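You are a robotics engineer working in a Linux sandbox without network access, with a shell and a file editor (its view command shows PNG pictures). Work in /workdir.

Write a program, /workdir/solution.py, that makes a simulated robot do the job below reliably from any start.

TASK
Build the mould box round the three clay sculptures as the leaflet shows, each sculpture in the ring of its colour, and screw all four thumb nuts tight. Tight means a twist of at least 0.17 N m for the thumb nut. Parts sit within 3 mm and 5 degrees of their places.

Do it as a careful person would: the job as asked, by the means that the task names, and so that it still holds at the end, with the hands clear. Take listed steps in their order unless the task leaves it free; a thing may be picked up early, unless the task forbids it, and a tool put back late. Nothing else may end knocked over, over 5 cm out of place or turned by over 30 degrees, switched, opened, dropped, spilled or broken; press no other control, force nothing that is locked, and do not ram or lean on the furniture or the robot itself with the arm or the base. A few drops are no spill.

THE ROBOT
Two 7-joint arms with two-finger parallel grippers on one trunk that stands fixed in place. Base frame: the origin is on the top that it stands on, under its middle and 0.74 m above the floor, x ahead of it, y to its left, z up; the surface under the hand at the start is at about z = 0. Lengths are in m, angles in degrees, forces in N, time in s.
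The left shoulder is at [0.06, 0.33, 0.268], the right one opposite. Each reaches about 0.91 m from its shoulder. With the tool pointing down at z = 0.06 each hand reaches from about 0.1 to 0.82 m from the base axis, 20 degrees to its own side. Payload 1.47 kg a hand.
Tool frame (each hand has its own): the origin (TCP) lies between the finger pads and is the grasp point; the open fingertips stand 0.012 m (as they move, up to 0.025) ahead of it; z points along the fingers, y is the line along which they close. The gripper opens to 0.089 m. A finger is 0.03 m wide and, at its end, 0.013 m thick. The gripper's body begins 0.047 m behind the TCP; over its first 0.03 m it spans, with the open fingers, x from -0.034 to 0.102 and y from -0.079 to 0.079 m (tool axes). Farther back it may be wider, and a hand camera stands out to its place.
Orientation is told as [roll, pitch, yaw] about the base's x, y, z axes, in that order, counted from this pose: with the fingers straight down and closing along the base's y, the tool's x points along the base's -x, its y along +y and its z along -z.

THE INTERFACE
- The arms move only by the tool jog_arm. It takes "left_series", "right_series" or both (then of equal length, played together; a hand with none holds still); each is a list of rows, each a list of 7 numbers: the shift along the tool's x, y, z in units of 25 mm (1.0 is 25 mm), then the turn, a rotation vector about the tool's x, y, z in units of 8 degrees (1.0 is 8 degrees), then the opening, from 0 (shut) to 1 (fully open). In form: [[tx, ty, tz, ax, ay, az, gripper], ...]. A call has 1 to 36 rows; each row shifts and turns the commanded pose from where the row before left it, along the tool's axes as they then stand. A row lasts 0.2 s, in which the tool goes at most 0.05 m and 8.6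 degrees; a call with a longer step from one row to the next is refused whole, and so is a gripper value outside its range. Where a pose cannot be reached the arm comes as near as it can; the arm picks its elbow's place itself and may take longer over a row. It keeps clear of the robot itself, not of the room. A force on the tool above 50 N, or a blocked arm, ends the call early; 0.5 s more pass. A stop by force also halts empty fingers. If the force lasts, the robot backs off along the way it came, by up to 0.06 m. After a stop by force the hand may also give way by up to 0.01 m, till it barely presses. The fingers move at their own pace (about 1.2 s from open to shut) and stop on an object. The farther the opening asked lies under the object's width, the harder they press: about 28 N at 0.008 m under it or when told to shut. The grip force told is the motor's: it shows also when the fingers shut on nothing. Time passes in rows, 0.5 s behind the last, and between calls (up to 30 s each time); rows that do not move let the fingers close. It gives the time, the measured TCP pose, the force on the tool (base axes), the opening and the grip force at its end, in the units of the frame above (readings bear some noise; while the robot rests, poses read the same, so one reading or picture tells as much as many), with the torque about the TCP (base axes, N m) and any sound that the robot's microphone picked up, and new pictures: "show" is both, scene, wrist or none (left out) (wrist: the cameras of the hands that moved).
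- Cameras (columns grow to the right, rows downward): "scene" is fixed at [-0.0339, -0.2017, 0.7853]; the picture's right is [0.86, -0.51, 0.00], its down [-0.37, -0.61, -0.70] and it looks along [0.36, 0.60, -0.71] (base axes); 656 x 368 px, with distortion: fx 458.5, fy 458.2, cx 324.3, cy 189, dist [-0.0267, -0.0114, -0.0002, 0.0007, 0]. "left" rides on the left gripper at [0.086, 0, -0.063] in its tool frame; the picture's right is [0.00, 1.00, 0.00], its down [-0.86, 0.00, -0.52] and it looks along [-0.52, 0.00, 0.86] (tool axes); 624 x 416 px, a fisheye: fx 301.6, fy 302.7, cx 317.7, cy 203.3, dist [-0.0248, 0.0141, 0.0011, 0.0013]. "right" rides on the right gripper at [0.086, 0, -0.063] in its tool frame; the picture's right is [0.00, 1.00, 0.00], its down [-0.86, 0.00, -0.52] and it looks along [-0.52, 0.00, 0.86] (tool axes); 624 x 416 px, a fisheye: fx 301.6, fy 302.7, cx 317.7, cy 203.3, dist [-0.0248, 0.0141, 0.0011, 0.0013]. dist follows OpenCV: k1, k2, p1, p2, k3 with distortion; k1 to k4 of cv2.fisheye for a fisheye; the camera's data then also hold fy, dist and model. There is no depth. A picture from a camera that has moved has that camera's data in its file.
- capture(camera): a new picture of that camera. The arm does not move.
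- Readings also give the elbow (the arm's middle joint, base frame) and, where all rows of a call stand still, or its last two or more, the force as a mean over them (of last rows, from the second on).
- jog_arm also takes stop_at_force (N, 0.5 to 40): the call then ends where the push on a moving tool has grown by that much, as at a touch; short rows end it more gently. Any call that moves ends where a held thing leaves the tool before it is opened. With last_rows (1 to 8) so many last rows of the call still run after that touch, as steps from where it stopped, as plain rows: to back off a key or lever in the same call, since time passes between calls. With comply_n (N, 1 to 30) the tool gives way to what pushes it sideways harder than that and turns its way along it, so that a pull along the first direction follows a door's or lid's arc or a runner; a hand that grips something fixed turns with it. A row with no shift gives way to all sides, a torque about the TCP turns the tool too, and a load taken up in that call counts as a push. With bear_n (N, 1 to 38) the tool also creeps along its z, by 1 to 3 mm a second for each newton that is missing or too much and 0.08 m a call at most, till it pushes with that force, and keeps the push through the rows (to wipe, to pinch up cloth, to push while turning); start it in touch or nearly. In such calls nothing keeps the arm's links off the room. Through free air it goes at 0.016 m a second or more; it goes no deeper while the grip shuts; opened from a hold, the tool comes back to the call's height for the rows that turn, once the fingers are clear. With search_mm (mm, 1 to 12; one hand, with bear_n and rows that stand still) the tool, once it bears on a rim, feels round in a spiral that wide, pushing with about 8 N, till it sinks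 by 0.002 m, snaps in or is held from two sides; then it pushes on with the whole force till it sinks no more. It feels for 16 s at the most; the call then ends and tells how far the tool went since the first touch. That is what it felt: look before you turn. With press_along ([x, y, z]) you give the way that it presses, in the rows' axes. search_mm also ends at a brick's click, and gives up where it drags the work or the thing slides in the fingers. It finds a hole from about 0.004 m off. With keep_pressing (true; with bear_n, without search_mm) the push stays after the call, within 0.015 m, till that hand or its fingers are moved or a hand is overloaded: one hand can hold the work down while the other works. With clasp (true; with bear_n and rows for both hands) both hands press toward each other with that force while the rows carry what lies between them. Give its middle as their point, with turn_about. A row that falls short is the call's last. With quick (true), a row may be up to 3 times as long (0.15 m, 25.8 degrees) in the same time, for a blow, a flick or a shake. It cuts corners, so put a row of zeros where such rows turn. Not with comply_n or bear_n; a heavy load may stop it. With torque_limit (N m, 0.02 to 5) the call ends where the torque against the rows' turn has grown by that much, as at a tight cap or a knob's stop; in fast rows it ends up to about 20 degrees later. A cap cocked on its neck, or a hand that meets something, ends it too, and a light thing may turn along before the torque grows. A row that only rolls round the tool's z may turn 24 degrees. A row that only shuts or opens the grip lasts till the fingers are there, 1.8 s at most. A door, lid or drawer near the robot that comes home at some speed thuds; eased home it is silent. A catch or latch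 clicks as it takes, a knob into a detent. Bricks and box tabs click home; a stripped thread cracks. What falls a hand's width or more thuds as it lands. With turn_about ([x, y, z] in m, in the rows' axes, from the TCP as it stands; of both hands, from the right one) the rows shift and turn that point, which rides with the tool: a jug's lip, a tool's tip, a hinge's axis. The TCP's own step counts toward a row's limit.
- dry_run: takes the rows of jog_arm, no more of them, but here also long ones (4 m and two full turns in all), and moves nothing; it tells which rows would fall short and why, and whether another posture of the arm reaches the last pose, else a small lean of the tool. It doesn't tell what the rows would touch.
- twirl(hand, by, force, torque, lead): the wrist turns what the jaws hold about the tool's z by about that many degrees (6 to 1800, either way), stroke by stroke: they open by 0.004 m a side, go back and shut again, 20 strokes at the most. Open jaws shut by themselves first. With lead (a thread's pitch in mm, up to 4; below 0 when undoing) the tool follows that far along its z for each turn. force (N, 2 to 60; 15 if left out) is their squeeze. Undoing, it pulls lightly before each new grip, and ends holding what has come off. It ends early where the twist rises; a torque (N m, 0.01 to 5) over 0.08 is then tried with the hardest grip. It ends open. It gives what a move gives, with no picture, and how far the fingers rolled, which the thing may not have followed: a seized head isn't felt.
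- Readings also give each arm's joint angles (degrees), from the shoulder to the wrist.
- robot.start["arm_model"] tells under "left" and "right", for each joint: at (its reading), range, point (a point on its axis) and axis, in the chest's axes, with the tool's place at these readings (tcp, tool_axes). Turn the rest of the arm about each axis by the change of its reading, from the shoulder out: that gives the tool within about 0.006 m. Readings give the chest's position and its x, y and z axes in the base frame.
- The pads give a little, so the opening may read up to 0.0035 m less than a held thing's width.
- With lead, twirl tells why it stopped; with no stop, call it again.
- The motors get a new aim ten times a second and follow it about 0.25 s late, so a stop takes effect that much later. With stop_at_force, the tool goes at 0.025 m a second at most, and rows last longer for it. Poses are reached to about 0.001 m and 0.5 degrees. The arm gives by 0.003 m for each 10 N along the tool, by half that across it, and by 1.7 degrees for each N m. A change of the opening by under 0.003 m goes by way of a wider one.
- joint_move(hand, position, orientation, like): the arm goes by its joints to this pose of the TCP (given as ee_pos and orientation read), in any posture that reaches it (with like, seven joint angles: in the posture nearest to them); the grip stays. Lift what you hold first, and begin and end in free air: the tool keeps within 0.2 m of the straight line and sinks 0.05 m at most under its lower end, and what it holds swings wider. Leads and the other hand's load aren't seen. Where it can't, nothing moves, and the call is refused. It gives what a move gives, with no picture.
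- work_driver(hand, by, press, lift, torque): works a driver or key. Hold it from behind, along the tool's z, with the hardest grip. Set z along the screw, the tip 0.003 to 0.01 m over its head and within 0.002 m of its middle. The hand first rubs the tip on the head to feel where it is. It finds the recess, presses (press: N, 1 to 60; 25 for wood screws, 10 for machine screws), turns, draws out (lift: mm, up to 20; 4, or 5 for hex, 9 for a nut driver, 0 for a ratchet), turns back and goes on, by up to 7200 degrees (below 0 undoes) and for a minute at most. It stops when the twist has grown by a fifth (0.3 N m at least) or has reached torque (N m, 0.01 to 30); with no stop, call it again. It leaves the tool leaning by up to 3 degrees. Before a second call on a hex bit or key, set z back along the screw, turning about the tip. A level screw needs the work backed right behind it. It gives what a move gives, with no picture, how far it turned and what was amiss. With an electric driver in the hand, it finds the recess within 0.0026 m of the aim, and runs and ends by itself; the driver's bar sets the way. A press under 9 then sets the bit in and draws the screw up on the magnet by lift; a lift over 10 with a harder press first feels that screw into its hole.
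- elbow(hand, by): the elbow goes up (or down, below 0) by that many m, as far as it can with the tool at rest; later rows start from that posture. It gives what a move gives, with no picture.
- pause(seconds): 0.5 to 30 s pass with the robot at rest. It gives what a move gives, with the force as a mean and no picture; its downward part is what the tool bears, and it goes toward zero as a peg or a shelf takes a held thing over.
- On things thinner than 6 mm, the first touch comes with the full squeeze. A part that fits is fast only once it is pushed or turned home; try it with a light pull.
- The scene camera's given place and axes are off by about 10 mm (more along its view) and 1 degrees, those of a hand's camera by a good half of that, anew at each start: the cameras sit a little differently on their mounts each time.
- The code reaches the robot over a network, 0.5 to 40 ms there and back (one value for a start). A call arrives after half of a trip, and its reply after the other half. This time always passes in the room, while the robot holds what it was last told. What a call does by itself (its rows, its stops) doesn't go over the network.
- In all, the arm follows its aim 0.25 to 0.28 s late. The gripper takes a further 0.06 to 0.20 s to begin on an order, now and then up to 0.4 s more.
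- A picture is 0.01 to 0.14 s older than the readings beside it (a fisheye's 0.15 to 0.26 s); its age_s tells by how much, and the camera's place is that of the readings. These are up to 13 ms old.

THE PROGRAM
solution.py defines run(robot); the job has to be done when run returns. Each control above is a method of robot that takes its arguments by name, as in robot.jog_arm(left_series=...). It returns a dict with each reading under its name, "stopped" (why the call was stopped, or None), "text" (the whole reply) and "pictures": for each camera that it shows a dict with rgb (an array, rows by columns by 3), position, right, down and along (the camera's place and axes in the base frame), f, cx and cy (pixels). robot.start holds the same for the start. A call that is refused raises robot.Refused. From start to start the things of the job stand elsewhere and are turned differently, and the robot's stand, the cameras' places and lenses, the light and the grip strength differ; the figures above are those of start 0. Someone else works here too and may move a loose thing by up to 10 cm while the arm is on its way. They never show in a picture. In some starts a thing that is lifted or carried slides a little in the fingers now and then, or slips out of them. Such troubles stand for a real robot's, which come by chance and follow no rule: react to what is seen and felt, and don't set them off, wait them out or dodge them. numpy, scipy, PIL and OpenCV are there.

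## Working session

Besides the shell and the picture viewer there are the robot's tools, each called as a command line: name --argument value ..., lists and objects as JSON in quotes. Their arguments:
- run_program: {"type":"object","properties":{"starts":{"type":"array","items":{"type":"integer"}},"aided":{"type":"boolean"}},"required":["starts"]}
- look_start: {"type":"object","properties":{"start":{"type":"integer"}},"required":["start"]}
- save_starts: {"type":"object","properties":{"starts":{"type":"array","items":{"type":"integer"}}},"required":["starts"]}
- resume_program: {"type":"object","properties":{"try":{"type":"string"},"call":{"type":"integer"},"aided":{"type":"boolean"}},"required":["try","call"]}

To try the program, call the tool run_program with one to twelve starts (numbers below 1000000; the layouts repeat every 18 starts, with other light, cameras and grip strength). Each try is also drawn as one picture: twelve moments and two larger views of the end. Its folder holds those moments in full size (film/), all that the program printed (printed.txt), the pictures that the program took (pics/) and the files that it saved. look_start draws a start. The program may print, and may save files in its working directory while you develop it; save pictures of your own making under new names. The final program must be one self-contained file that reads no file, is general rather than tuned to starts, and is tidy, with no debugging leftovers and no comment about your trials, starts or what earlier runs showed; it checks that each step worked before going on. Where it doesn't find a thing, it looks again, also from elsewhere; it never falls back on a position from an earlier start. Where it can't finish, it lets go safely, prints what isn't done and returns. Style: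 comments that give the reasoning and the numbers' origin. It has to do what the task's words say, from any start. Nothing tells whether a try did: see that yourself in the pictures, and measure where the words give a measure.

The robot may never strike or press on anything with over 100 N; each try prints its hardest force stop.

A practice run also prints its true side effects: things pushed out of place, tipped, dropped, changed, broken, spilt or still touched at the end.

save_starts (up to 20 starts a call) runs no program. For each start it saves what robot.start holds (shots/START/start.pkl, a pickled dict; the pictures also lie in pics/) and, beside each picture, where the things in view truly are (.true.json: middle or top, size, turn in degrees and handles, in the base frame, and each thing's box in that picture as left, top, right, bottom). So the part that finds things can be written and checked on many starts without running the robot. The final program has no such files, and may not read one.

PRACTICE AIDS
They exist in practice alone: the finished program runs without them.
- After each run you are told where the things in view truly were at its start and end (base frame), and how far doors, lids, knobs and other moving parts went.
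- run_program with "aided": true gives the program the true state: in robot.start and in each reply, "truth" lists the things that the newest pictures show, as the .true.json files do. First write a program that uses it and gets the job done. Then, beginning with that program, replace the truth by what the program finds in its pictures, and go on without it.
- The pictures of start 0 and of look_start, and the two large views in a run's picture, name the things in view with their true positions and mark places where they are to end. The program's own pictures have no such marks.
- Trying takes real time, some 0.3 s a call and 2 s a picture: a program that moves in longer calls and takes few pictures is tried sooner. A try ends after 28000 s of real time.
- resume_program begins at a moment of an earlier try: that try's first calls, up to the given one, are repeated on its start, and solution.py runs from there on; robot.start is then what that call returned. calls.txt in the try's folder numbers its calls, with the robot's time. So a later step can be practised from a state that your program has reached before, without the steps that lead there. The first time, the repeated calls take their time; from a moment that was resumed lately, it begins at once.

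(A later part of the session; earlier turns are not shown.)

```bash
cd /workdir/dev; ls; wc -l src/*; cat src/a_geom.py src/b_kit.py
```

```text
ba1.py
ba2.py
ba3.py
ba4.py
cal1.pkl
cal2.pkl
col.py
devlib.py
e1.py
e2.py
e3.py
e4.py
e5.py
e6.py
ev.sh
geo.py
lib0.py
ln.sh
meas.py
mk.sh
mont.py
pf.py
pf2.py
pf3.py
pf4.py
spy.py
src
t1.py
t2.py
t3.py
t4.py
t5.py
t6.py
t7.py
t8.py
t9.py
vt.py
  143 src/a_geom.py
  275 src/b_kit.py
  386 src/c_view.py
  212 src/d_hand.py
   77 src/e_plan.py
  171 src/f_scene.py
  382 src/g_job.py
 1646 total
import collections
import functools
import heapq
import itertools

import cv2
import numpy as np
from scipy import fft, ndimage
from scipy.spatial.transform import Rotation

X, Y, Z = np.eye(3)


# ---------------------------------------------------------------- geometry

def turn(vector):
    """Rotation matrix of a rotation vector in degrees."""
    return cv2.Rodrigues(np.radians(np.asarray(vector, float)))[0]


def turn_vector(matrix):
    return Rotation.from_matrix(matrix).as_rotvec(degrees=True)


def pose(place=(0, 0, 0), yaw=0.0, axes=None):
    """4 x 4 pose from a place and either a yaw or a rotation matrix."""
    T = np.eye(4)
    T[:3, :3] = turn(yaw * Z) if axes is None else axes
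    T[:3, 3] = place
    return T


def inverse(T):
    return pose(-T[:3, :3].T @ T[:3, 3], axes=T[:3, :3].T)


def apply(T, points):
    return np.asarray(points, float) @ T[:3, :3].T + T[:3, 3]


def shifted(T, by):
    return pose(T[:3, 3] + by, axes=T[:3, :3])


def yaw_of(T):
    return np.degrees(np.arctan2(T[1, 0], T[0, 0]))


def wrap(angle, period=360):
    return (angle + period / 2) % period - period / 2


def norm(v):
    return np.sqrt(np.einsum("...i,...i", v, v))


def unit(v):
    return v / (norm(v)[..., None] + 1e-12)


def angle_between(a, b):
    return np.degrees(np.arccos(np.clip(unit(a) @ unit(b), -1, 1)))


def tilt_of(T):
    return angle_between(Z, T[:3, 2])


def pointing(axis):
    """The pose whose z is `axis` and whose x is level."""
    x = unit(np.cross(Z, axis) + 1e-6 * X)
    return pose(axes=np.c_[x, np.cross(axis, x), axis])


def directions(n):
    """n directions spread evenly over the sphere, by the golden angle."""
    z, a = np.linspace(1, -1, n), 2.39996 * np.arange(n)
    return np.c_[np.sqrt(1 - z * z) * np.cos(a), np.sqrt(1 - z * z) * np.sin(a), z]


def circle(radius, z, n=24, at=(0, 0)):
    a = np.linspace(0, 2 * np.pi, n, endpoint=False)
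    return np.c_[at[0] + radius * np.cos(a), at[1] + radius * np.sin(a), np.full(n, z)]


def lathe(profile, n=24):
    """Points of a round body from its (radius, height) pairs."""
    return np.vstack([circle(r, z, n) for r, z in profile])


def corners(box):
    """The eight corners of a box given as (low corner, high corner)."""
    return np.array([[box[i][0], box[j][1], box[k][2]]
                     for i in (0, 1) for j in (0, 1) for k in (0, 1)], float)


def along_loop(loop, spacing):
    """Evenly spaced points on a closed polygon, with its direction at each."""
    sides = np.roll(loop, -1, axis=0) - loop
    ends = np.cumsum(norm(sides))
    n = int(np.clip(ends[-1] / spacing, 24, 240))
    s = (np.arange(n) + 0.5) * ends[-1] / n
    i = np.searchsorted(ends, s)
    way = unit(sides[i])
    return loop[i] + way * (s - ends[i] + norm(sides[i]))[:, None], way


def silhouette(points, eye, spacing):
    """Outline of the convex body round `points` as seen from `eye`: points on
    it, and at each the outward direction square to the line of sight."""
    ahead = unit(points.mean(0) - eye)
    side = unit(np.cross(ahead, [0.31, 0.87, 0.38]))
    rays = points - eye
    flat = np.c_[rays @ side, rays @ np.cross(ahead, side)] / (rays @ ahead)[:, None]
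    hull = cv2.convexHull(np.float32(flat * 1000), returnPoints=False).ravel()
    on, way = along_loop(points[hull], spacing)
    out = unit(np.cross(way, on - eye))
    return on, out * np.sign(np.sum(out * (on - points.mean(0))))


def crosses(box, start, ends, margin=0.0):
    """Which of the segments from `start` to `ends` pass through the box."""
    way = ends - start
    way = np.where(np.abs(way) < 1e-9, 1e-9, way)
    a = (np.array(box[0]) - margin - start) / way
    b = (np.array(box[1]) + margin - start) / way
    enter, leave = np.minimum(a, b).max(-1), np.maximum(a, b).min(-1)
    return (enter < leave) & (enter < 1) & (leave > 0)


def box_surface(box, spacing=2.5):
    low, high = np.array(box, float)
    lines = [np.linspace(a, b, int((b - a) / spacing) + 2) for a, b in zip(low, high)]
    grid = np.stack(np.meshgrid(*lines), -1).reshape(-1, 3)
    return grid[((grid == low) | (grid == high)).any(1)]


def lathe_surface(profile, spacing=2.5):
    """Points all over a round body, with its two ends closed."""
    line = np.array([(0, profile[0][1]), *profile, (0, profile[-1][1])], float)
    fine = [a + (b - a) * t for a, b in zip(line, line[1:])
            for t in np.linspace(0, 1, int(norm(b - a) / spacing) + 2)]
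    return np.vstack([circle(r, z, int(2 * np.pi * r / spacing) + 4) for r, z in fine])


# ---------------------------------------------------------------- the gripper

FULL_OPENING = 89.0
DOWN = np.diag([-1.0, 1.0, -1.0])      # tool axes at orientation zero
CAMERA_PLACE = np.array([86.0, 0, -63])
CAMERA_AXIS = unit(np.array([-0.52, 0, 0.86]))
# Boxes in the tool frame, measured from the side with the other hand's camera.
HAND_BODY = [((-27, -52, -150), (27, 52, -45)),         # motor housing
             ((-9, -85, -90), (9, 85, -44)),            # knuckles
             ((-58, -18, -120), (-27, 18, -75))]        # box on its back
HAND_CAMERA = ((27, -16, -125), (108, 16, -58))


def fingertip(opening):
    """How far the fingertips stand ahead of the TCP. They swing on 55 mm links,
    from 12 mm when open to 24.3 mm when shut."""
    return np.sqrt(55 ** 2 - (opening / 2 - 9) ** 2) - 30


def finger_boxes(opening, width=None):
    """Fingers and their links; with `width`, all they sweep in closing on it."""
    width = opening if width is None else width
    tip, boxes = fingertip(width), []
    for x, outer, z0, z1 in ((15.5, 14, tip - 50, tip), (14, 33, tip - 78, tip - 46)):
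        boxes.append(((-x, width / 2, z0), (x, opening / 2 + outer, z1)))
        boxes.append(((-x, -opening / 2 - outer, z0), (x, -width / 2, z1)))
    return boxes


@functools.lru_cache(maxsize=None)
def finger_points(opening, width):
    return np.vstack([box_surface(box, 5) for box in finger_boxes(opening, width)])


HAND_POINTS = np.vstack([box_surface(box, 11) for box in HAND_BODY + [HAND_CAMERA]]
                        + [lathe_surface([(48, -290), (48, -150)], 16)])


# ---------------------------------------------------------------- the kit
# Sizes are the kit's own, measured with the calibrated hand camera. Each part's
# origin is the middle of its underside.

PLATE_TOP = 14.0
ROD_TOP = 114.0
ROD_RADIUS = 2.5
# Each rod with the turn that points its post's two grooves along the walls.
RODS = {(-78, -52): 0, (78, -52): 90, (78, 52): 180, (-78, 52): -90}
POST_TOP = PLATE_TOP + 80
FRAME_TOP = POST_TOP + 8
PEG_HEIGHT = 10.0
# Ring colour: its middle (where the peg is) and its radius.
RINGS = {"red": ((-38, 2), 23.35), "orange": ((16, -20), 15.33), "brown": ((42, 22), 15.33)}
RING_HEIGHT = 14.7
FUNNEL_HOLE, PIN_HOLE = (52, -26), (-52, 26)
STEM = 20.0                # funnel and pin reach this far below the frame's top
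THREAD = 4.5               # height above the frame at which a nut meets the thread
PITCH = 0.8                # M5
SLOT = 12.0                # depth of the rack's slots

# `tool` is the hand's pose in the part's frame, `opening` the gap it comes with.
Grasp = collections.namedtuple("Grasp", "tool width opening cost")


def pinches(middles, axes, width, reaches, play, cost=0.0):
    """Grasps that close along `axes` on a part `width` thick at `middles`, from
    every side, with the fingertips going `reaches` past that point. The first
    reach is the firmest; `play` is the gap left beside each finger."""
    grasps = []
    for middle, y, (rank, reach), angle in itertools.product(
            middles, axes, enumerate(reaches), np.arange(0, 360, 7.5)):
        z = turn(angle * y) @ (X if abs(y[2]) > 0.5 else -Z)
        tool = pose(middle + (reach - fingertip(width)) * z, axes=np.c_[np.cross(y, z), y, z])
        grasps.append(Grasp(tool, width, min(width + 2 * play, FULL_OPENING), cost + rank))
    return grasps


def round_pinches(height, width, reaches, play=8):
    return pinches([(0, 0, height)], circle(1, 0, 24), width, reaches, play)


def half_turn(axis, height):
    """The pose that turns a part over about a level axis at this height."""
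    return pose((0, 0, 2 * height), axes=turn(180 * unit(axis)))


def edge(points, way, eye):
    """Points of an edge running along `way`, and the direction across it."""
    return points, unit(np.cross(way, points - eye))


def rim(at, radius, z, eye, n):
    return edge(circle(radius, z, n, at), np.cross(Z, circle(1, 0, n)), eye)


class Kind:
    """A sort of thing. `body` is the convex hull of what shows in its colour,
    `surface` all of it, and `blocks` are boxes that hide what lies behind it."""

    same = [np.eye(4)]         # turns that leave it just as it was
    alike = [np.eye(4)]        # turns that leave only its outline as it was
    period = 360               # turn about its own z after which the outline repeats

    def __init__(self, name, colour, body, surface, grasps=(), blocks=None):
        self.name, self.colour, self.body, self.surface = name, colour, body, surface
        self.grasps = grasps
        self.blocks = blocks or [(surface.min(0), surface.max(0))]
        self.middle = (body.min(0) + body.max(0)) / 2
        self.size = norm(np.ptp(surface, axis=0))

    def outline(self, eye, spacing):
        return silhouette(self.body, eye, spacing)

    def features(self, eye, spacing):
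        """What a picture from `eye` should show, as (cue, points, across)."""
        return [(self.colour, *self.outline(eye, spacing))]


class RoundKind(Kind):
    """`profile` is the part that shows, as (radius, height); it has the kind's
    colour from the height `coloured` up. `below` and `above` are not looked for."""

    same = [pose(yaw=yaw) for yaw in range(0, 360, 15)]
    period = 0

    def __init__(self, name, colour, profile, grasps, coloured=-1, below=(), above=()):
        super().__init__(name, colour, lathe(profile), lathe_surface([*below, *profile, *above]), grasps)
        self.coloured = coloured

    def features(self, eye, spacing):
        on, out = self.outline(eye, spacing)
        upper = on[:, 2] > self.coloured
        return [(self.colour, on[upper], out[upper]), ("step", on[~upper], out[~upper])]


class PostKind(Kind):
    """A post has a groove, 6.2 wide and 5 deep, in its +x and its +y face."""

    same = [np.eye(4), half_turn(X + Y, 40)]
    alike = [pose(yaw=yaw) for yaw in (0, 90, 180, 270)]
    period = 90

    def __init__(self):
        box, axes = ((-11, -11, 0), (11, 11, 80)), [X, Y, -X, -Y]
        grasps = (pinches([(0, 0, 64)], axes, 22, [14, 8, 3], 7)
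                  + pinches([(0, 0, z) for z in (48, 32, 16)], axes, 22, [8, 3], 7, 3))
        super().__init__("corner post", "dark", corners(box), box_surface(box), grasps)

    def features(self, eye, spacing):
        found = super().features(eye, spacing)
        ends = [z for z, faces in ((0, eye[2] < -20), (80, eye[2] > 100)) if faces]
        for out, side in ((X, Y), (Y, X)):
            lips = [11 * out + s * side for s in (-3.1, 3.1)]
            if unit(eye - self.middle - 11 * out) @ out > 0.35:
                points = np.array([lip + z * Z for lip in lips for z in range(8, 80, 8)])
                found.append(("step", *edge(points, Z, eye)))
            for z in ends:
                flanks = np.array([lip - depth * out + z * Z for lip in lips for depth in (1.5, 2.5, 3.5)])
                floor = np.array([6 * out + s * side + z * Z for s in (-1.5, 0, 1.5)])
                found += [("step", *edge(flanks, out, eye)), ("step", *edge(floor, side, eye))]
        return found


class WallKind(Kind):
    """Walls are pinched by their faces; one that lies flat, across its edges."""

    same = [np.eye(4), pose(yaw=180), half_turn(X, 40), half_turn(Y, 40)]
    period = 180

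    def __init__(self, name, colour, length):
        box, faces, end = ((-length / 2, -2.5, 0), (length / 2, 2.5, 80)), [Y, -Y], length / 2 - 14
        grasps = pinches([(0, 0, 70)], faces, 5, [12], 8)
        grasps += pinches([(x, 0, z) for x in (-24, 24) for z in (70, 10)] + [(0, 0, 10)], faces, 5, [12], 8, 3)
        grasps += pinches([(x, 0, z) for x in (-end, end) for z in (66, 14)], faces, 5, [10], 8, 6)
        grasps += pinches([(x, 0, 40) for x in (-end, 0, end)], [Z, -Z], 80, [1, -4, -8], 8, 8)
        super().__init__(name, colour, corners(box), box_surface(box), grasps)


class FrameKind(Kind):
    """The clamp frame also shows the edges of its window and of its holes."""

    alike = [np.eye(4), pose(yaw=180)]
    period = 180
    WINDOW = np.array([(-66, -40), (-66, 14), (-40, 14), (-40, 40),
                       (66, 40), (66, -14), (38, -14), (38, -40)], float)
    HOLES = {FUNNEL_HOLE: 6.0, PIN_HOLE: 3.5, **{rod: 3.3 for rod in RODS}}

    def __init__(self):
        bars = [((-90, -64, 0), (90, -40, 8)), ((-90, 40, 0), (90, 64, 8)),
                ((-90, -40, 0), (-66, 40, 8)), ((66, -40, 0), (90, 40, 8)),
                ((-66, 14, 0), (-40, 40, 8)), ((38, -40, 0), (66, -14, 8))]
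        grasps = pinches([(0, 52, 4), (0, -52, 4)], [Y, -Y], 24, [6, 2], 9)
        grasps += pinches([(78, 13, 4), (-78, -13, 4)], [X, -X], 24, [6, 2], 9, 5)
        super().__init__("clamp frame", "pink", corners(((-90, -64, 0), (90, 64, 8))),
                         np.vstack([box_surface(bar) for bar in bars]), grasps, bars)

    def outline(self, eye, spacing):
        outer, outer_out = silhouette(self.body, eye, spacing)
        on, way = along_loop(np.c_[self.WINDOW, np.zeros(8)], spacing)
        out = np.cross(way, Z)
        # A window side that faces the eye ends at its far edge, others at the near one.
        on[:, 2] = 8 * ((np.sum(out * (eye - on), axis=1) > 0) != (eye[2] > 4))
        return np.vstack([outer, on]), np.vstack([outer_out, out])

    def features(self, eye, spacing):
        return super().features(eye, spacing) + [
            ("step", *rim(at, radius, 8 * (eye[2] > 4), eye, 8 if at in RODS else 32))
            for at, radius in self.HOLES.items()]


class BaseKind(Kind):
    """The base shows its plate's upper edge, the rods and the rings."""

    alike = [np.eye(4), pose(yaw=180)]
    period = 180
    EDGE = np.array([(x, y, PLATE_TOP) for x, y in ((-103, -77), (103, -77), (103, 77), (-103, 77))])

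    def __init__(self):
        plate = ((-103, -77, 0), (103, 77, PLATE_TOP))
        rods = [((x - 2.5, y - 2.5, PLATE_TOP), (x + 2.5, y + 2.5, ROD_TOP)) for x, y in RODS]
        pegs = [((x - 3, y - 3, PLATE_TOP), (x + 3, y + 3, PLATE_TOP + PEG_HEIGHT))
                for (x, y), _ in RINGS.values()]
        super().__init__("base", "steel", corners(plate),
                         np.vstack([box_surface(box) for box in [plate] + rods + pegs]), blocks=[plate])

    def outline(self, eye, spacing):
        on, way = along_loop(self.EDGE, spacing)
        return on, np.cross(way, Z)

    def features(self, eye, spacing):
        rods = np.array([(x, y, z) for x, y in RODS for z in np.arange(27, ROD_TOP - 2, 4)])
        return ([("step", *edge(*along_loop(self.EDGE, spacing), eye)), ("rod", *edge(rods, Z, eye))]
                + [("ring", *rim(at, radius, RING_HEIGHT, eye, 32)) for at, radius in RINGS.values()])


class StandKind(Kind):
    """A wooden stand. It is found by the parts that it `holds`, as (kind, pose)."""

    def __init__(self, name, boxes, holds):
        surface = np.vstack([box_surface(box) for box in boxes])
        super().__init__(name, None, surface, surface, blocks=boxes)
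        self.holds = holds

    def features(self, eye, spacing):
        return []


BASE, FRAME, POST = BaseKind(), FrameKind(), PostKind()
SHORT_WALL = WallKind("short wall", "amber", 91)
LONG_WALL = WallKind("long wall", "blue", 143)
ACORN = RoundKind("acorn", "tan",
                  [(10.5, 1), (13.2, 5), (14, 11), (13.4, 17), (12.8, 22), (11.2, 27), (9.2, 31),
                   (5.7, 35.3), (0.5, 38.3)], round_pinches(12, 27.5, [9, 6, 3]), coloured=15)
PUMPKIN = RoundKind("pumpkin", "orange",
                    [(9.5, 1.5), (12.4, 4), (15.5, 8), (16.8, 14), (15.7, 20), (12.8, 24), (8, 26.4)],
                    round_pinches(14, 33.5, [10, 7, 4]), below=[(9, 0)], above=[(2.4, 26), (2.4, 33)])
COTTAGE = RoundKind("cottage", "red", [(25.9, 32.6), (25.8, 36), (24.2, 42), (19.8, 48), (10, 55)],
                    round_pinches(33, 51, [13, 8]), below=[(20.5, 0), (18, 32)])
NUT = RoundKind("thumb nut", "yellow", [(11.8, 5.7), (12, 7), (12, 13.4), (11.5, 14.8)],
                round_pinches(9.5, 24.5, [7.5, 4.5, 2], 7), below=[(6.5, 0), (6.5, 5)])
FUNNEL = RoundKind("funnel", "yellow", [(7.6, 19.5), (12.8, 31), (17.8, 42.2), (18.8, 48), (19.3, 54.8)],
                   round_pinches(50, 39, [11, 6]), below=[(5.3, 0), (5.3, 19)])
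PIN = RoundKind("depth pin", "green", [(7.4, 21), (7.7, 24), (7.8, 37.2), (6.2, 39)],
                round_pinches(29, 16, [8, 4, 1]), below=[(3, 0), (3, 20)])

TRAY = StandKind("tray", [((-100, -90, 0), (100, 90, 8)), ((-50, -80, 8), (-20, -50, 30)), ((32, -78, 8), (58, -52, 30))],
                 [(POST, pose((x, 65, 8))) for x in (-78, -26, 26, 78)]
                 + [(NUT, pose((x, 2, 8))) for x in (-84, -27, 30, 87)]
                 + [(FUNNEL, pose((-34.5, -64.5, 12))), (PIN, pose((45.5, -64.5, 12)))])
RACK = StandKind("rack", [((-86, -79, 0), (86, 79, 17))],
                 [(kind, pose((0, y, 5))) for kind, y in
                  ((SHORT_WALL, -63), (SHORT_WALL, -21), (LONG_WALL, 21), (LONG_WALL, 63))])
TRESTLE = StandKind("trestle", [((-34, -66, 0), (-22, 66, 14)), ((22, -66, 0), (34, 66, 14))],
                    [(FRAME, pose((0, 0, 14)))])
```

```bash
cd /workdir/dev; cat src/c_view.py
```

```text
# ---------------------------------------------------------------- pictures

def ramp(value, low, high):
    return np.clip((value - low) / (high - low), 0, 1)


# How much a pixel is of each colour, from a = log(R/G), b = log(B/G) and
# v = log(R), all relative to the table top. The limits lie midway between each
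# part and what it may be seen against (table 0, 0; wood 0.16, -0.25).
COLOURS = {
    "steel": lambda a, b, v: ramp(b - a, 0.035, 0.085) * ramp(b - a, 0.3, 0.2) * ramp(v, -1.1, -0.8),
    "pink": lambda a, b, v: ramp(a, 0.2, 0.42) * ramp(b, 0.1, 0.24),
    "red": lambda a, b, v: ramp(a, 0.3, 0.6) * ramp(b, -0.4, -0.2) * ramp(b, 0.25, 0.1),
    "orange": lambda a, b, v: ramp(a, 0.3, 0.46) * ramp(b, -0.2, -0.4),
    "tan": lambda a, b, v: (ramp(a, 0.1, 0.2) * ramp(a, 0.46, 0.36)
                            * ramp(b, -0.22, -0.38) * ramp(b, -0.95, -0.7)),
    "amber": lambda a, b, v: ramp(a, 0.19, 0.32) * ramp(b, 0.1, 0.0) * ramp(b + a, -0.5, -0.25),
    "blue": lambda a, b, v: ramp(b - a, 0.2, 0.5) * ramp(b, 0.08, 0.18) * ramp(a, 0.0, -0.1),
    "green": lambda a, b, v: ramp(a, -0.2, -0.5) * ramp(b, -0.1, -0.3),
    "yellow": lambda a, b, v: ramp(b, -0.5, -0.85) * ramp(a + 0.1 * b, 0.42, 0.3) * ramp(a, -0.1, 0.05),
    "dark": lambda a, b, v: ramp(v, -0.6, -1.0) * ramp(b - a, -0.3, -0.12) * ramp(b - a, 0.5, 0.3),
    "bare": lambda a, b, v: ramp(np.hypot(a, b), 0.11, 0.07) * ramp(v, -0.6, -0.4),
}


class View:
    """One picture of a hand camera, with the hand as it stood."""

    def __init__(self, picture, mount, tool, opening):
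        self.rgb = picture["rgb"].astype(np.float32)
        u, _, vt = np.linalg.svd(np.array([picture[k] for k in ("right", "down", "along")]).T)
        self.given = pose(np.array(picture["position"]) * 1000, axes=u @ vt)
        self.focal = np.array([picture["f"], picture["fy"]])
        self.centre = np.array([picture["cx"], picture["cy"]])
        self.lens = np.array(picture["dist"])
        self.tool, self.opening = tool, opening
        self.remount(mount)
        self.maps = {}

    def remount(self, mount):
        """Applies the correction for how the camera really sits on the hand."""
        self.camera = self.given @ mount
        self.eye = self.camera[:3, 3]

    def project(self, points):
        q = (points - self.eye) @ self.camera[:3, :3]
        r = np.hypot(q[..., 0], q[..., 1]) + 1e-9
        t = np.arctan2(r, q[..., 2])
        t2, k = t * t, self.lens
        bent = t * (1 + t2 * (k[0] + t2 * (k[1] + t2 * (k[2] + t2 * k[3]))))
        return q[..., :2] * (bent / r)[..., None] * self.focal + self.centre

    def pixel_size(self, point):
        return norm(point - self.eye) / self.focal[0]

    @staticmethod
    def sample(image, uv):
        """Image values at any array of pixel places; 0 outside the picture."""
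        flat = uv.reshape(-1, 2).astype(np.float32)
        padded = np.zeros((len(flat) // 1024 + 1, 1024, 2), np.float32)
        padded.reshape(-1, 2)[:len(flat)] = flat
        values = cv2.remap(image, padded, None, cv2.INTER_LINEAR)
        return values.reshape(-1, *image.shape[2:])[:len(flat)].reshape(uv.shape[:-1] + image.shape[2:])

    def cover(self, mask, points, grow):
        """Blanks in `mask` what the convex body round the points covers."""
        hull = cv2.convexHull(np.int32(np.round(self.project(points))))
        cv2.fillConvexPoly(mask, hull, 0)
        cv2.polylines(mask, [hull], True, 0, 2 * grow + 1)

    def open(self):
        """1 where the picture shows the room, 0 at its rim and on the fingers."""
        mask = np.zeros(self.rgb.shape[:2], np.float32)
        # The fisheye's black corners begin 330 px from the middle.
        cv2.circle(mask, np.int32(self.centre).tolist(), 315, 1, -1)
        mask[:4] = mask[-4:] = mask[:, :4] = mask[:, -4:] = 0
        for box in finger_boxes(self.opening):
            self.cover(mask, apply(self.tool, box_surface(box, 10)), 2)
        return mask

    def clear(self, points, hiders=()):
        """Which points are in plain sight and not behind a (kind, pose) hider."""
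        free = self.sample(self.open, self.project(points)) > 0.99
        # Stop 3 mm short, so that a thing is not hidden by what it rests on.
        ends = points + 3 * unit(self.eye - points)
        for kind, where in hiders:
            back = inverse(where)
            eye, own = apply(back, self.eye), apply(back, ends)
            for box in kind.blocks:
                free &= ~crosses(box, eye, own, 1.0)
        return free

    def chroma(self):
        """a, b and v of COLOURS. The table's colour is the commonest pale one
        where the table must be; it lies near (0.02, -0.1) in every light."""
        logs = np.log(cv2.GaussianBlur(self.rgb, (0, 0), 0.6) + 1)
        spots = np.mgrid[0:520:8, -700:800:8, 0:1].reshape(3, -1).T.astype(float)
        seen = self.sample(logs, self.project(spots[self.clear(spots)]))
        tint = seen[:, ::2] - seen[:, 1:2]
        pale = (norm(tint - (0.02, -0.1)) < 0.17) & (seen[:, 1] > np.log(70))
        white, level = np.array([0.02, -0.1]), np.log(140)
        if pale.sum() > 30:
            tint, levels = tint[pale], seen[pale, 1]
            trial = tint[::len(tint) // 200 + 1]
            white = trial[(norm(trial[:, None] - tint) < 0.025).sum(1).argmax()]
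            near = norm(tint - white) < 0.03
            white, level = tint[near].mean(0), np.median(levels[near])
        red, green, blue = np.moveaxis(logs, -1, 0)
        return red - green - white[0], blue - green - white[1], red - level - white[0]

    def colour(self, name):
        if name not in self.maps:
            self.maps[name] = COLOURS[name](*self.chroma).astype(np.float32)
        return self.maps[name]

    def measure(self, cue, points, outward, reach):
        """Looks up to `reach` px to both sides of each point for its cue.
        Returns where it is, the direction looked along, and whether found."""
        uv = self.project(points)
        across = unit(self.project(points + 0.2 * outward) - uv)
        s = np.arange(-reach - 8, reach + 8.01, 0.5)
        line = uv[:, None] + s[:, None] * across[:, None]
        rgb = self.sample(self.rgb, line)
        rows, near = np.arange(len(uv)), np.abs(s) <= reach
        slope = np.gradient(rgb, axis=1)
        if cue == "ring":
            # A thin line that is darker than the steel in blue.
            blue = rgb[..., 2]
            beside = np.minimum(np.roll(blue, 7, 1), np.roll(blue, -7, 1))
            fine = 1 - blue / (beside + 1)
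            score, least = fine, 0.1
        elif cue == "rod":
            # Two steps one rod's width apart, of whatever shade.
            half = (ROD_RADIUS / self.pixel_size(points) * 2)[:, None]
            index = np.arange(len(s), dtype=np.float32)
            steps = norm(slope).astype(np.float32)
            sides = [self.sample(steps, np.stack(np.broadcast_arrays(index + h, rows[:, None]), -1))
                     for h in (-half, half)]
            score = fine = np.sqrt(sides[0] * sides[1])
            least = 2.0
        elif cue == "step":
            score = fine = norm(slope)
            least = 2.0
        else:
            share = self.sample(self.colour(cue), line)
            score = sum(np.roll(share, k, 1) - np.roll(share, -k, 1) for k in range(2, 6)) / 4
            least = 0.35
        best = np.argmax(np.where(near, score * (1 - 0.3 * np.abs(s) / reach), -9), axis=1)
        if cue in COLOURS:
            # The colour's limit is biased by blur; the steepest change is not.
            change = unit(rgb[rows, best + 5] - rgb[rows, best - 5])
            fine = np.sum(slope * change[:, None], axis=-1)
        fine = np.where(np.abs(s - s[best, None]) <= 2, fine, 0)
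        weight = np.maximum(fine - 0.55 * fine.max(1, keepdims=True), 0) + 1e-9 * (s == s[best, None])
        offset = (weight * s).sum(1) / weight.sum(1)
        return uv + offset[:, None] * across, across, score[rows, best] > least


# ---------------------------------------------------------------- finding things
# A group is a list of (kind, pose within the group) that moves as one.

# Spreads (mm along, degrees about the base's axes) that a fit may use.
ON_TABLE = (20, 20, 0, 0, 0, 20)
ANYHOW = (20, 20, 20, 20, 20, 20)

# `support` is the share of the visible points that agree with the pose.
Fit = collections.namedtuple("Fit", "pose support points")


def alone(kind):
    return [(kind, np.eye(4))]


def nudged(T, change, axes, pivot):
    """T shifted by change[:3] and turned by change[3:] about `pivot`, both in `axes`."""
    spin = turn(axes @ change[3:])
    return pose(pivot + axes @ change[:3] + spin @ (T[:3, 3] - pivot), axes=spin @ T[:3, :3])


class Sighting:
    """Where one picture shows the features of a group that is about at T."""

    def __init__(self, view, group, T, hiders, reach):
        placed = [(kind, T @ offset) for kind, offset in group]
        own, seen, across = [np.zeros((0, 3))], [np.zeros((0, 2))], [np.zeros((0, 2))]
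        self.view, self.visible = view, 0
        # Close up, the parts' own roughness (0.55 mm) is more than a pixel.
        self.grain = max(1, 0.55 / view.pixel_size(apply(T, group[0][0].middle)))
        for i, (kind, where) in enumerate(placed):
            features = kind.features(apply(inverse(where), view.eye), 3 * view.pixel_size(where[:3, 3]))
            features = [feature for feature in features if len(feature[1])]
            if not features:
                continue
            cues = np.concatenate([[cue] * len(points) for cue, points, _ in features])
            points = apply(where, np.vstack([feature[1] for feature in features]))
            outward = np.vstack([feature[2] for feature in features]) @ where[:3, :3].T
            clear = view.clear(points, [*hiders, *placed[:i], *placed[i + 1:]])
            self.visible += clear.sum()
            for cue in np.unique(cues[clear]):
                these = clear & (cues == cue)
                uv, way, found = view.measure(cue, points[these], outward[these], reach * self.grain)
                own.append(apply(inverse(T), points[these][found]))
                seen.append(uv[found])
                across.append(way[found])
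        self.own, self.seen, self.across = map(np.concatenate, (own, seen, across))

    def misses(self, T):
        """How many grains each feature would be off with the group at T."""
        return np.sum((self.view.project(apply(T, self.own)) - self.seen) * self.across, axis=1) / self.grain


def robust_solve(misses, spread, scale):
    """Gauss-Newton from zero with Cauchy weights and a Gaussian prior."""
    spread = np.array(spread, float)
    free = np.flatnonzero(spread)
    prior = 1 / spread[free] ** 2
    x = np.zeros(len(spread))
    for _ in range(6):
        r = misses(x)
        J = np.array([(misses(x + 0.01 * np.eye(len(x))[i]) - r) / 0.01 for i in free]).T
        # Neighbouring points share their errors, so many count for no more than 100.
        w = min(1, 100 / len(r)) / (1 + (r / scale) ** 2)
        x[free] -= np.linalg.solve(J.T @ (J * w[:, None]) + np.diag(prior), J.T @ (w * r) + prior * x[free])
    return x


def fit(views, group, T, hiders=(), spread=ON_TABLE, reaches=(6, 3, 2), about=None):
    """Moves the pose T until the group's features lie on what the pictures
    show. `about` is the frame in which the spreads hold."""
    about = pose(apply(T, group[0][0].middle)) if about is None else about
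    moved = functools.partial(nudged, T, axes=about[:3, :3], pivot=about[:3, 3])
    for reach in reaches:
        sightings = [Sighting(view, group, T, hiders, reach) for view in views]
        visible = sum(s.visible for s in sightings)
        if sum(len(s.own) for s in sightings) < 12:
            return Fit(T, 0.0, visible)

        def misses(change):
            return np.concatenate([s.misses(moved(change)) for s in sightings])

        change = robust_solve(misses, spread, reach / 4)
        T = moved(change)
    return Fit(T, np.sum(np.abs(misses(change)) < 1.2) / visible, visible)


def best_of(fits):
    """The best supported fit; one seen at only a few points counts for less."""
    return max(fits, key=lambda f: f.support * f.points / (f.points + 20), default=Fit(np.eye(4), 0.0, 0))


def calibrate(views, T):
    """Finds how the camera really sits on the hand, together with the base's
    pose, from pictures taken with the hand turned different ways."""
    def mount(x):
        return pose(x[:3], axes=turn(x[3:6]))

    def base(x):
        return nudged(T, np.r_[x[6:8], 0, 0, 0, x[8]], np.eye(3), T[:3, 3])

    def misses(x):
        for view in views:
            view.remount(mount(x))
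        return np.concatenate([s.misses(base(x)) for s in sightings])

    # At first each picture is off in its own way, so each gets its own fit.
    group = alone(BASE)
    firsts = [fit([view], group, T, spread=(10, 10, 10, 1, 1, 3), reaches=(16, 10, 6, 3)) for view in views]
    sightings = [Sighting(view, group, first.pose, (), 2) for view, first in zip(views, firsts) if first.support > 0.5]
    if len(sightings) < 3:
        return np.eye(4), Fit(T, 0.0, 0)
    for scale in (8, 1, 0.5):
        x = robust_solve(misses, (8, 8, 8, 1, 1, 1, 20, 20, 10), scale)
        misses(x)
        sightings = [Sighting(view, group, base(x), (), 3) for view in views]
        for view in views:
            view.remount(np.eye(4))
    for view in views:
        view.remount(mount(x))
    return mount(x), fit(views, group, base(x), reaches=(2,))


class Table:
    """The pictures laid over a grid of the table, at any height."""

    CELL = 3.0
    SPOTS = np.moveaxis(np.mgrid[-30:645:CELL, -450:900:CELL, 0:1], 0, -1)[:, :, 0]

    def __init__(self, views):
        self.views = views

    def layer(self, colour, z, masks=None):
        """How much of the colour the pictures agree on at each spot. Only what
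        really is at this height falls on the same spot in all of them."""
        total, count = 0, 0
        for view, mask in zip(self.views, masks or [view.open for view in self.views]):
            uv = view.project(self.SPOTS + z * Z)
            seen = view.sample(mask, uv)
            total, count = total + seen * view.sample(view.colour(colour), uv), count + seen
        return np.float32(total / np.maximum(count, min(2, len(self.views))))

    def search(self, group, most=4):
        """Upright poses at which each member's outline from above has its
        colour inside and not outside, best first."""
        members = [(kind, offset) for kind, offset in group if kind.colour]
        marks = collections.defaultdict(list)
        for kind, offset in members:
            on, out = kind.outline(1e5 * Z, 3)
            key = kind.colour, round(np.median(apply(offset, on)[:, 2]))
            for gap, weight in ((-2.5, 1), (6, -0.8)):
                marks[key].append(np.c_[apply(offset, on + gap * out), np.full(len(on), weight / len(on))])
        layers = [(np.vstack(parts), fft.rfft2(self.layer(*key))) for key, parts in marks.items()]
        shape = self.SPOTS.shape[:2]
        best, best_yaw = np.zeros(shape), np.zeros(shape)
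        for yaw in range(0, (group[0][0].period or 1) if len(group) == 1 else 360, 3):
            spectrum = 0
            for points, layer in layers:
                stencil = np.zeros(shape, np.float32)
                cells = np.round(apply(pose(yaw=yaw), points[:, :3])[:, :2] / self.CELL).astype(int)
                np.add.at(stencil, tuple(-cells.T), points[:, 3] / len(members))
                spectrum = spectrum + layer * fft.rfft2(stencil)
            score = fft.irfft2(spectrum, shape)
            best_yaw[score > best] = yaw
            best = np.maximum(best, score)
        poses = []
        while len(poses) < most and best.max() > 0.15:
            cell = np.unravel_index(best.argmax(), shape)
            poses.append(pose(self.SPOTS[cell], best_yaw[cell]))
            best[norm(self.SPOTS - self.SPOTS[cell]) < 20] = 0
        return poses

    def lumps(self, kind, known):
        """Middles of the lumps of this kind's colour, at any height, that none
        of the `known` (kind, pose) accounts for."""
        masks = [view.open.copy() for view in self.views]
        for (view, mask), (other, where) in itertools.product(zip(self.views, masks), known):
            if other.colour == kind.colour:
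                view.cover(mask, apply(where, other.surface[::9]), 2)
        heights = np.arange(2, 130, 4)
        solid = np.array([self.layer(kind.colour, z, masks) for z in heights]) > 0.45
        # Pictures in which something else is in the way have no say.
        level, row, column = np.nonzero(solid)
        points = self.SPOTS[row, column] + heights[level, None] * Z
        total, count = np.zeros(len(points)), np.zeros(len(points))
        for view, mask in zip(self.views, masks):
            uv = view.project(points)
            seen = view.clear(points, known) * view.sample(mask, uv)
            total, count = total + seen * view.sample(view.colour(kind.colour), uv), count + seen
        solid[level, row, column] = total > 0.75 * np.maximum(count, 2)
        labels = ndimage.label(solid, np.ones((3, 3, 3)))[0][level, row, column]
        sizes = np.bincount(labels, minlength=1)
        return [points[labels == i].mean(0) for i in np.flatnonzero(sizes >= kind.size / 3) if i]


def outline_score(views, kind, T):
    """How well the outline has the kind's colour inside and another outside."""
    scores = []
    for view in views:
        on, out = kind.outline(apply(inverse(T), view.eye), kind.size / 10)
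        inner, outer = (view.project(apply(T, on + gap * out)) for gap in (-2, 2 + kind.size / 30))
        colour = view.colour(kind.colour)
        match = view.sample(colour, inner) * (1 - 0.8 * view.sample(colour, outer))
        scores.append(match[view.sample(view.open, inner) > 0.99])
    scores = np.concatenate(scores)
    return scores.sum() / (len(scores) + 10)


def fit_anyhow(views, kind, middle, floor, known):
    """The pose of a part that lies anyhow round `middle`, on something about
    `floor` high. Every attitude is tried, and the likeliest are fitted."""
    near = sorted(views, key=lambda view: -view.clear(middle + circle(15, 0), known).sum() / norm(view.eye - middle))
    axes = np.vstack([directions(60), circle(1, 0, 18)])
    trials = []
    for axis, yaw in itertools.product(axes, range(0, kind.period or 1, 15)):
        T = pointing(axis) @ pose(yaw=yaw)
        T = shifted(T, middle - apply(T, kind.middle))
        resting = shifted(T, (floor - apply(T, kind.surface[::5])[:, 2].min()) * Z)
        trials += [T, resting] if abs(resting[2, 3] - T[2, 3]) < 20 else [T]
    trials.sort(key=lambda T: -outline_score(near[:3], kind, T))
    fits = [fit(near[:4], alone(kind), T, known, ANYHOW, (12, 8, 5, 3)) for T in trials[:16]]
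    fits.sort(key=lambda f: -f.support)
    turns = [A @ B for A in kind.alike for B in [np.eye(4)] + ([half_turn(X, 4)] if kind is FRAME else [])]
    return best_of(fit(views, alone(kind), f.pose @ A, known, ANYHOW, (4, 3, 2)) for f in fits[:4] for A in turns)
```

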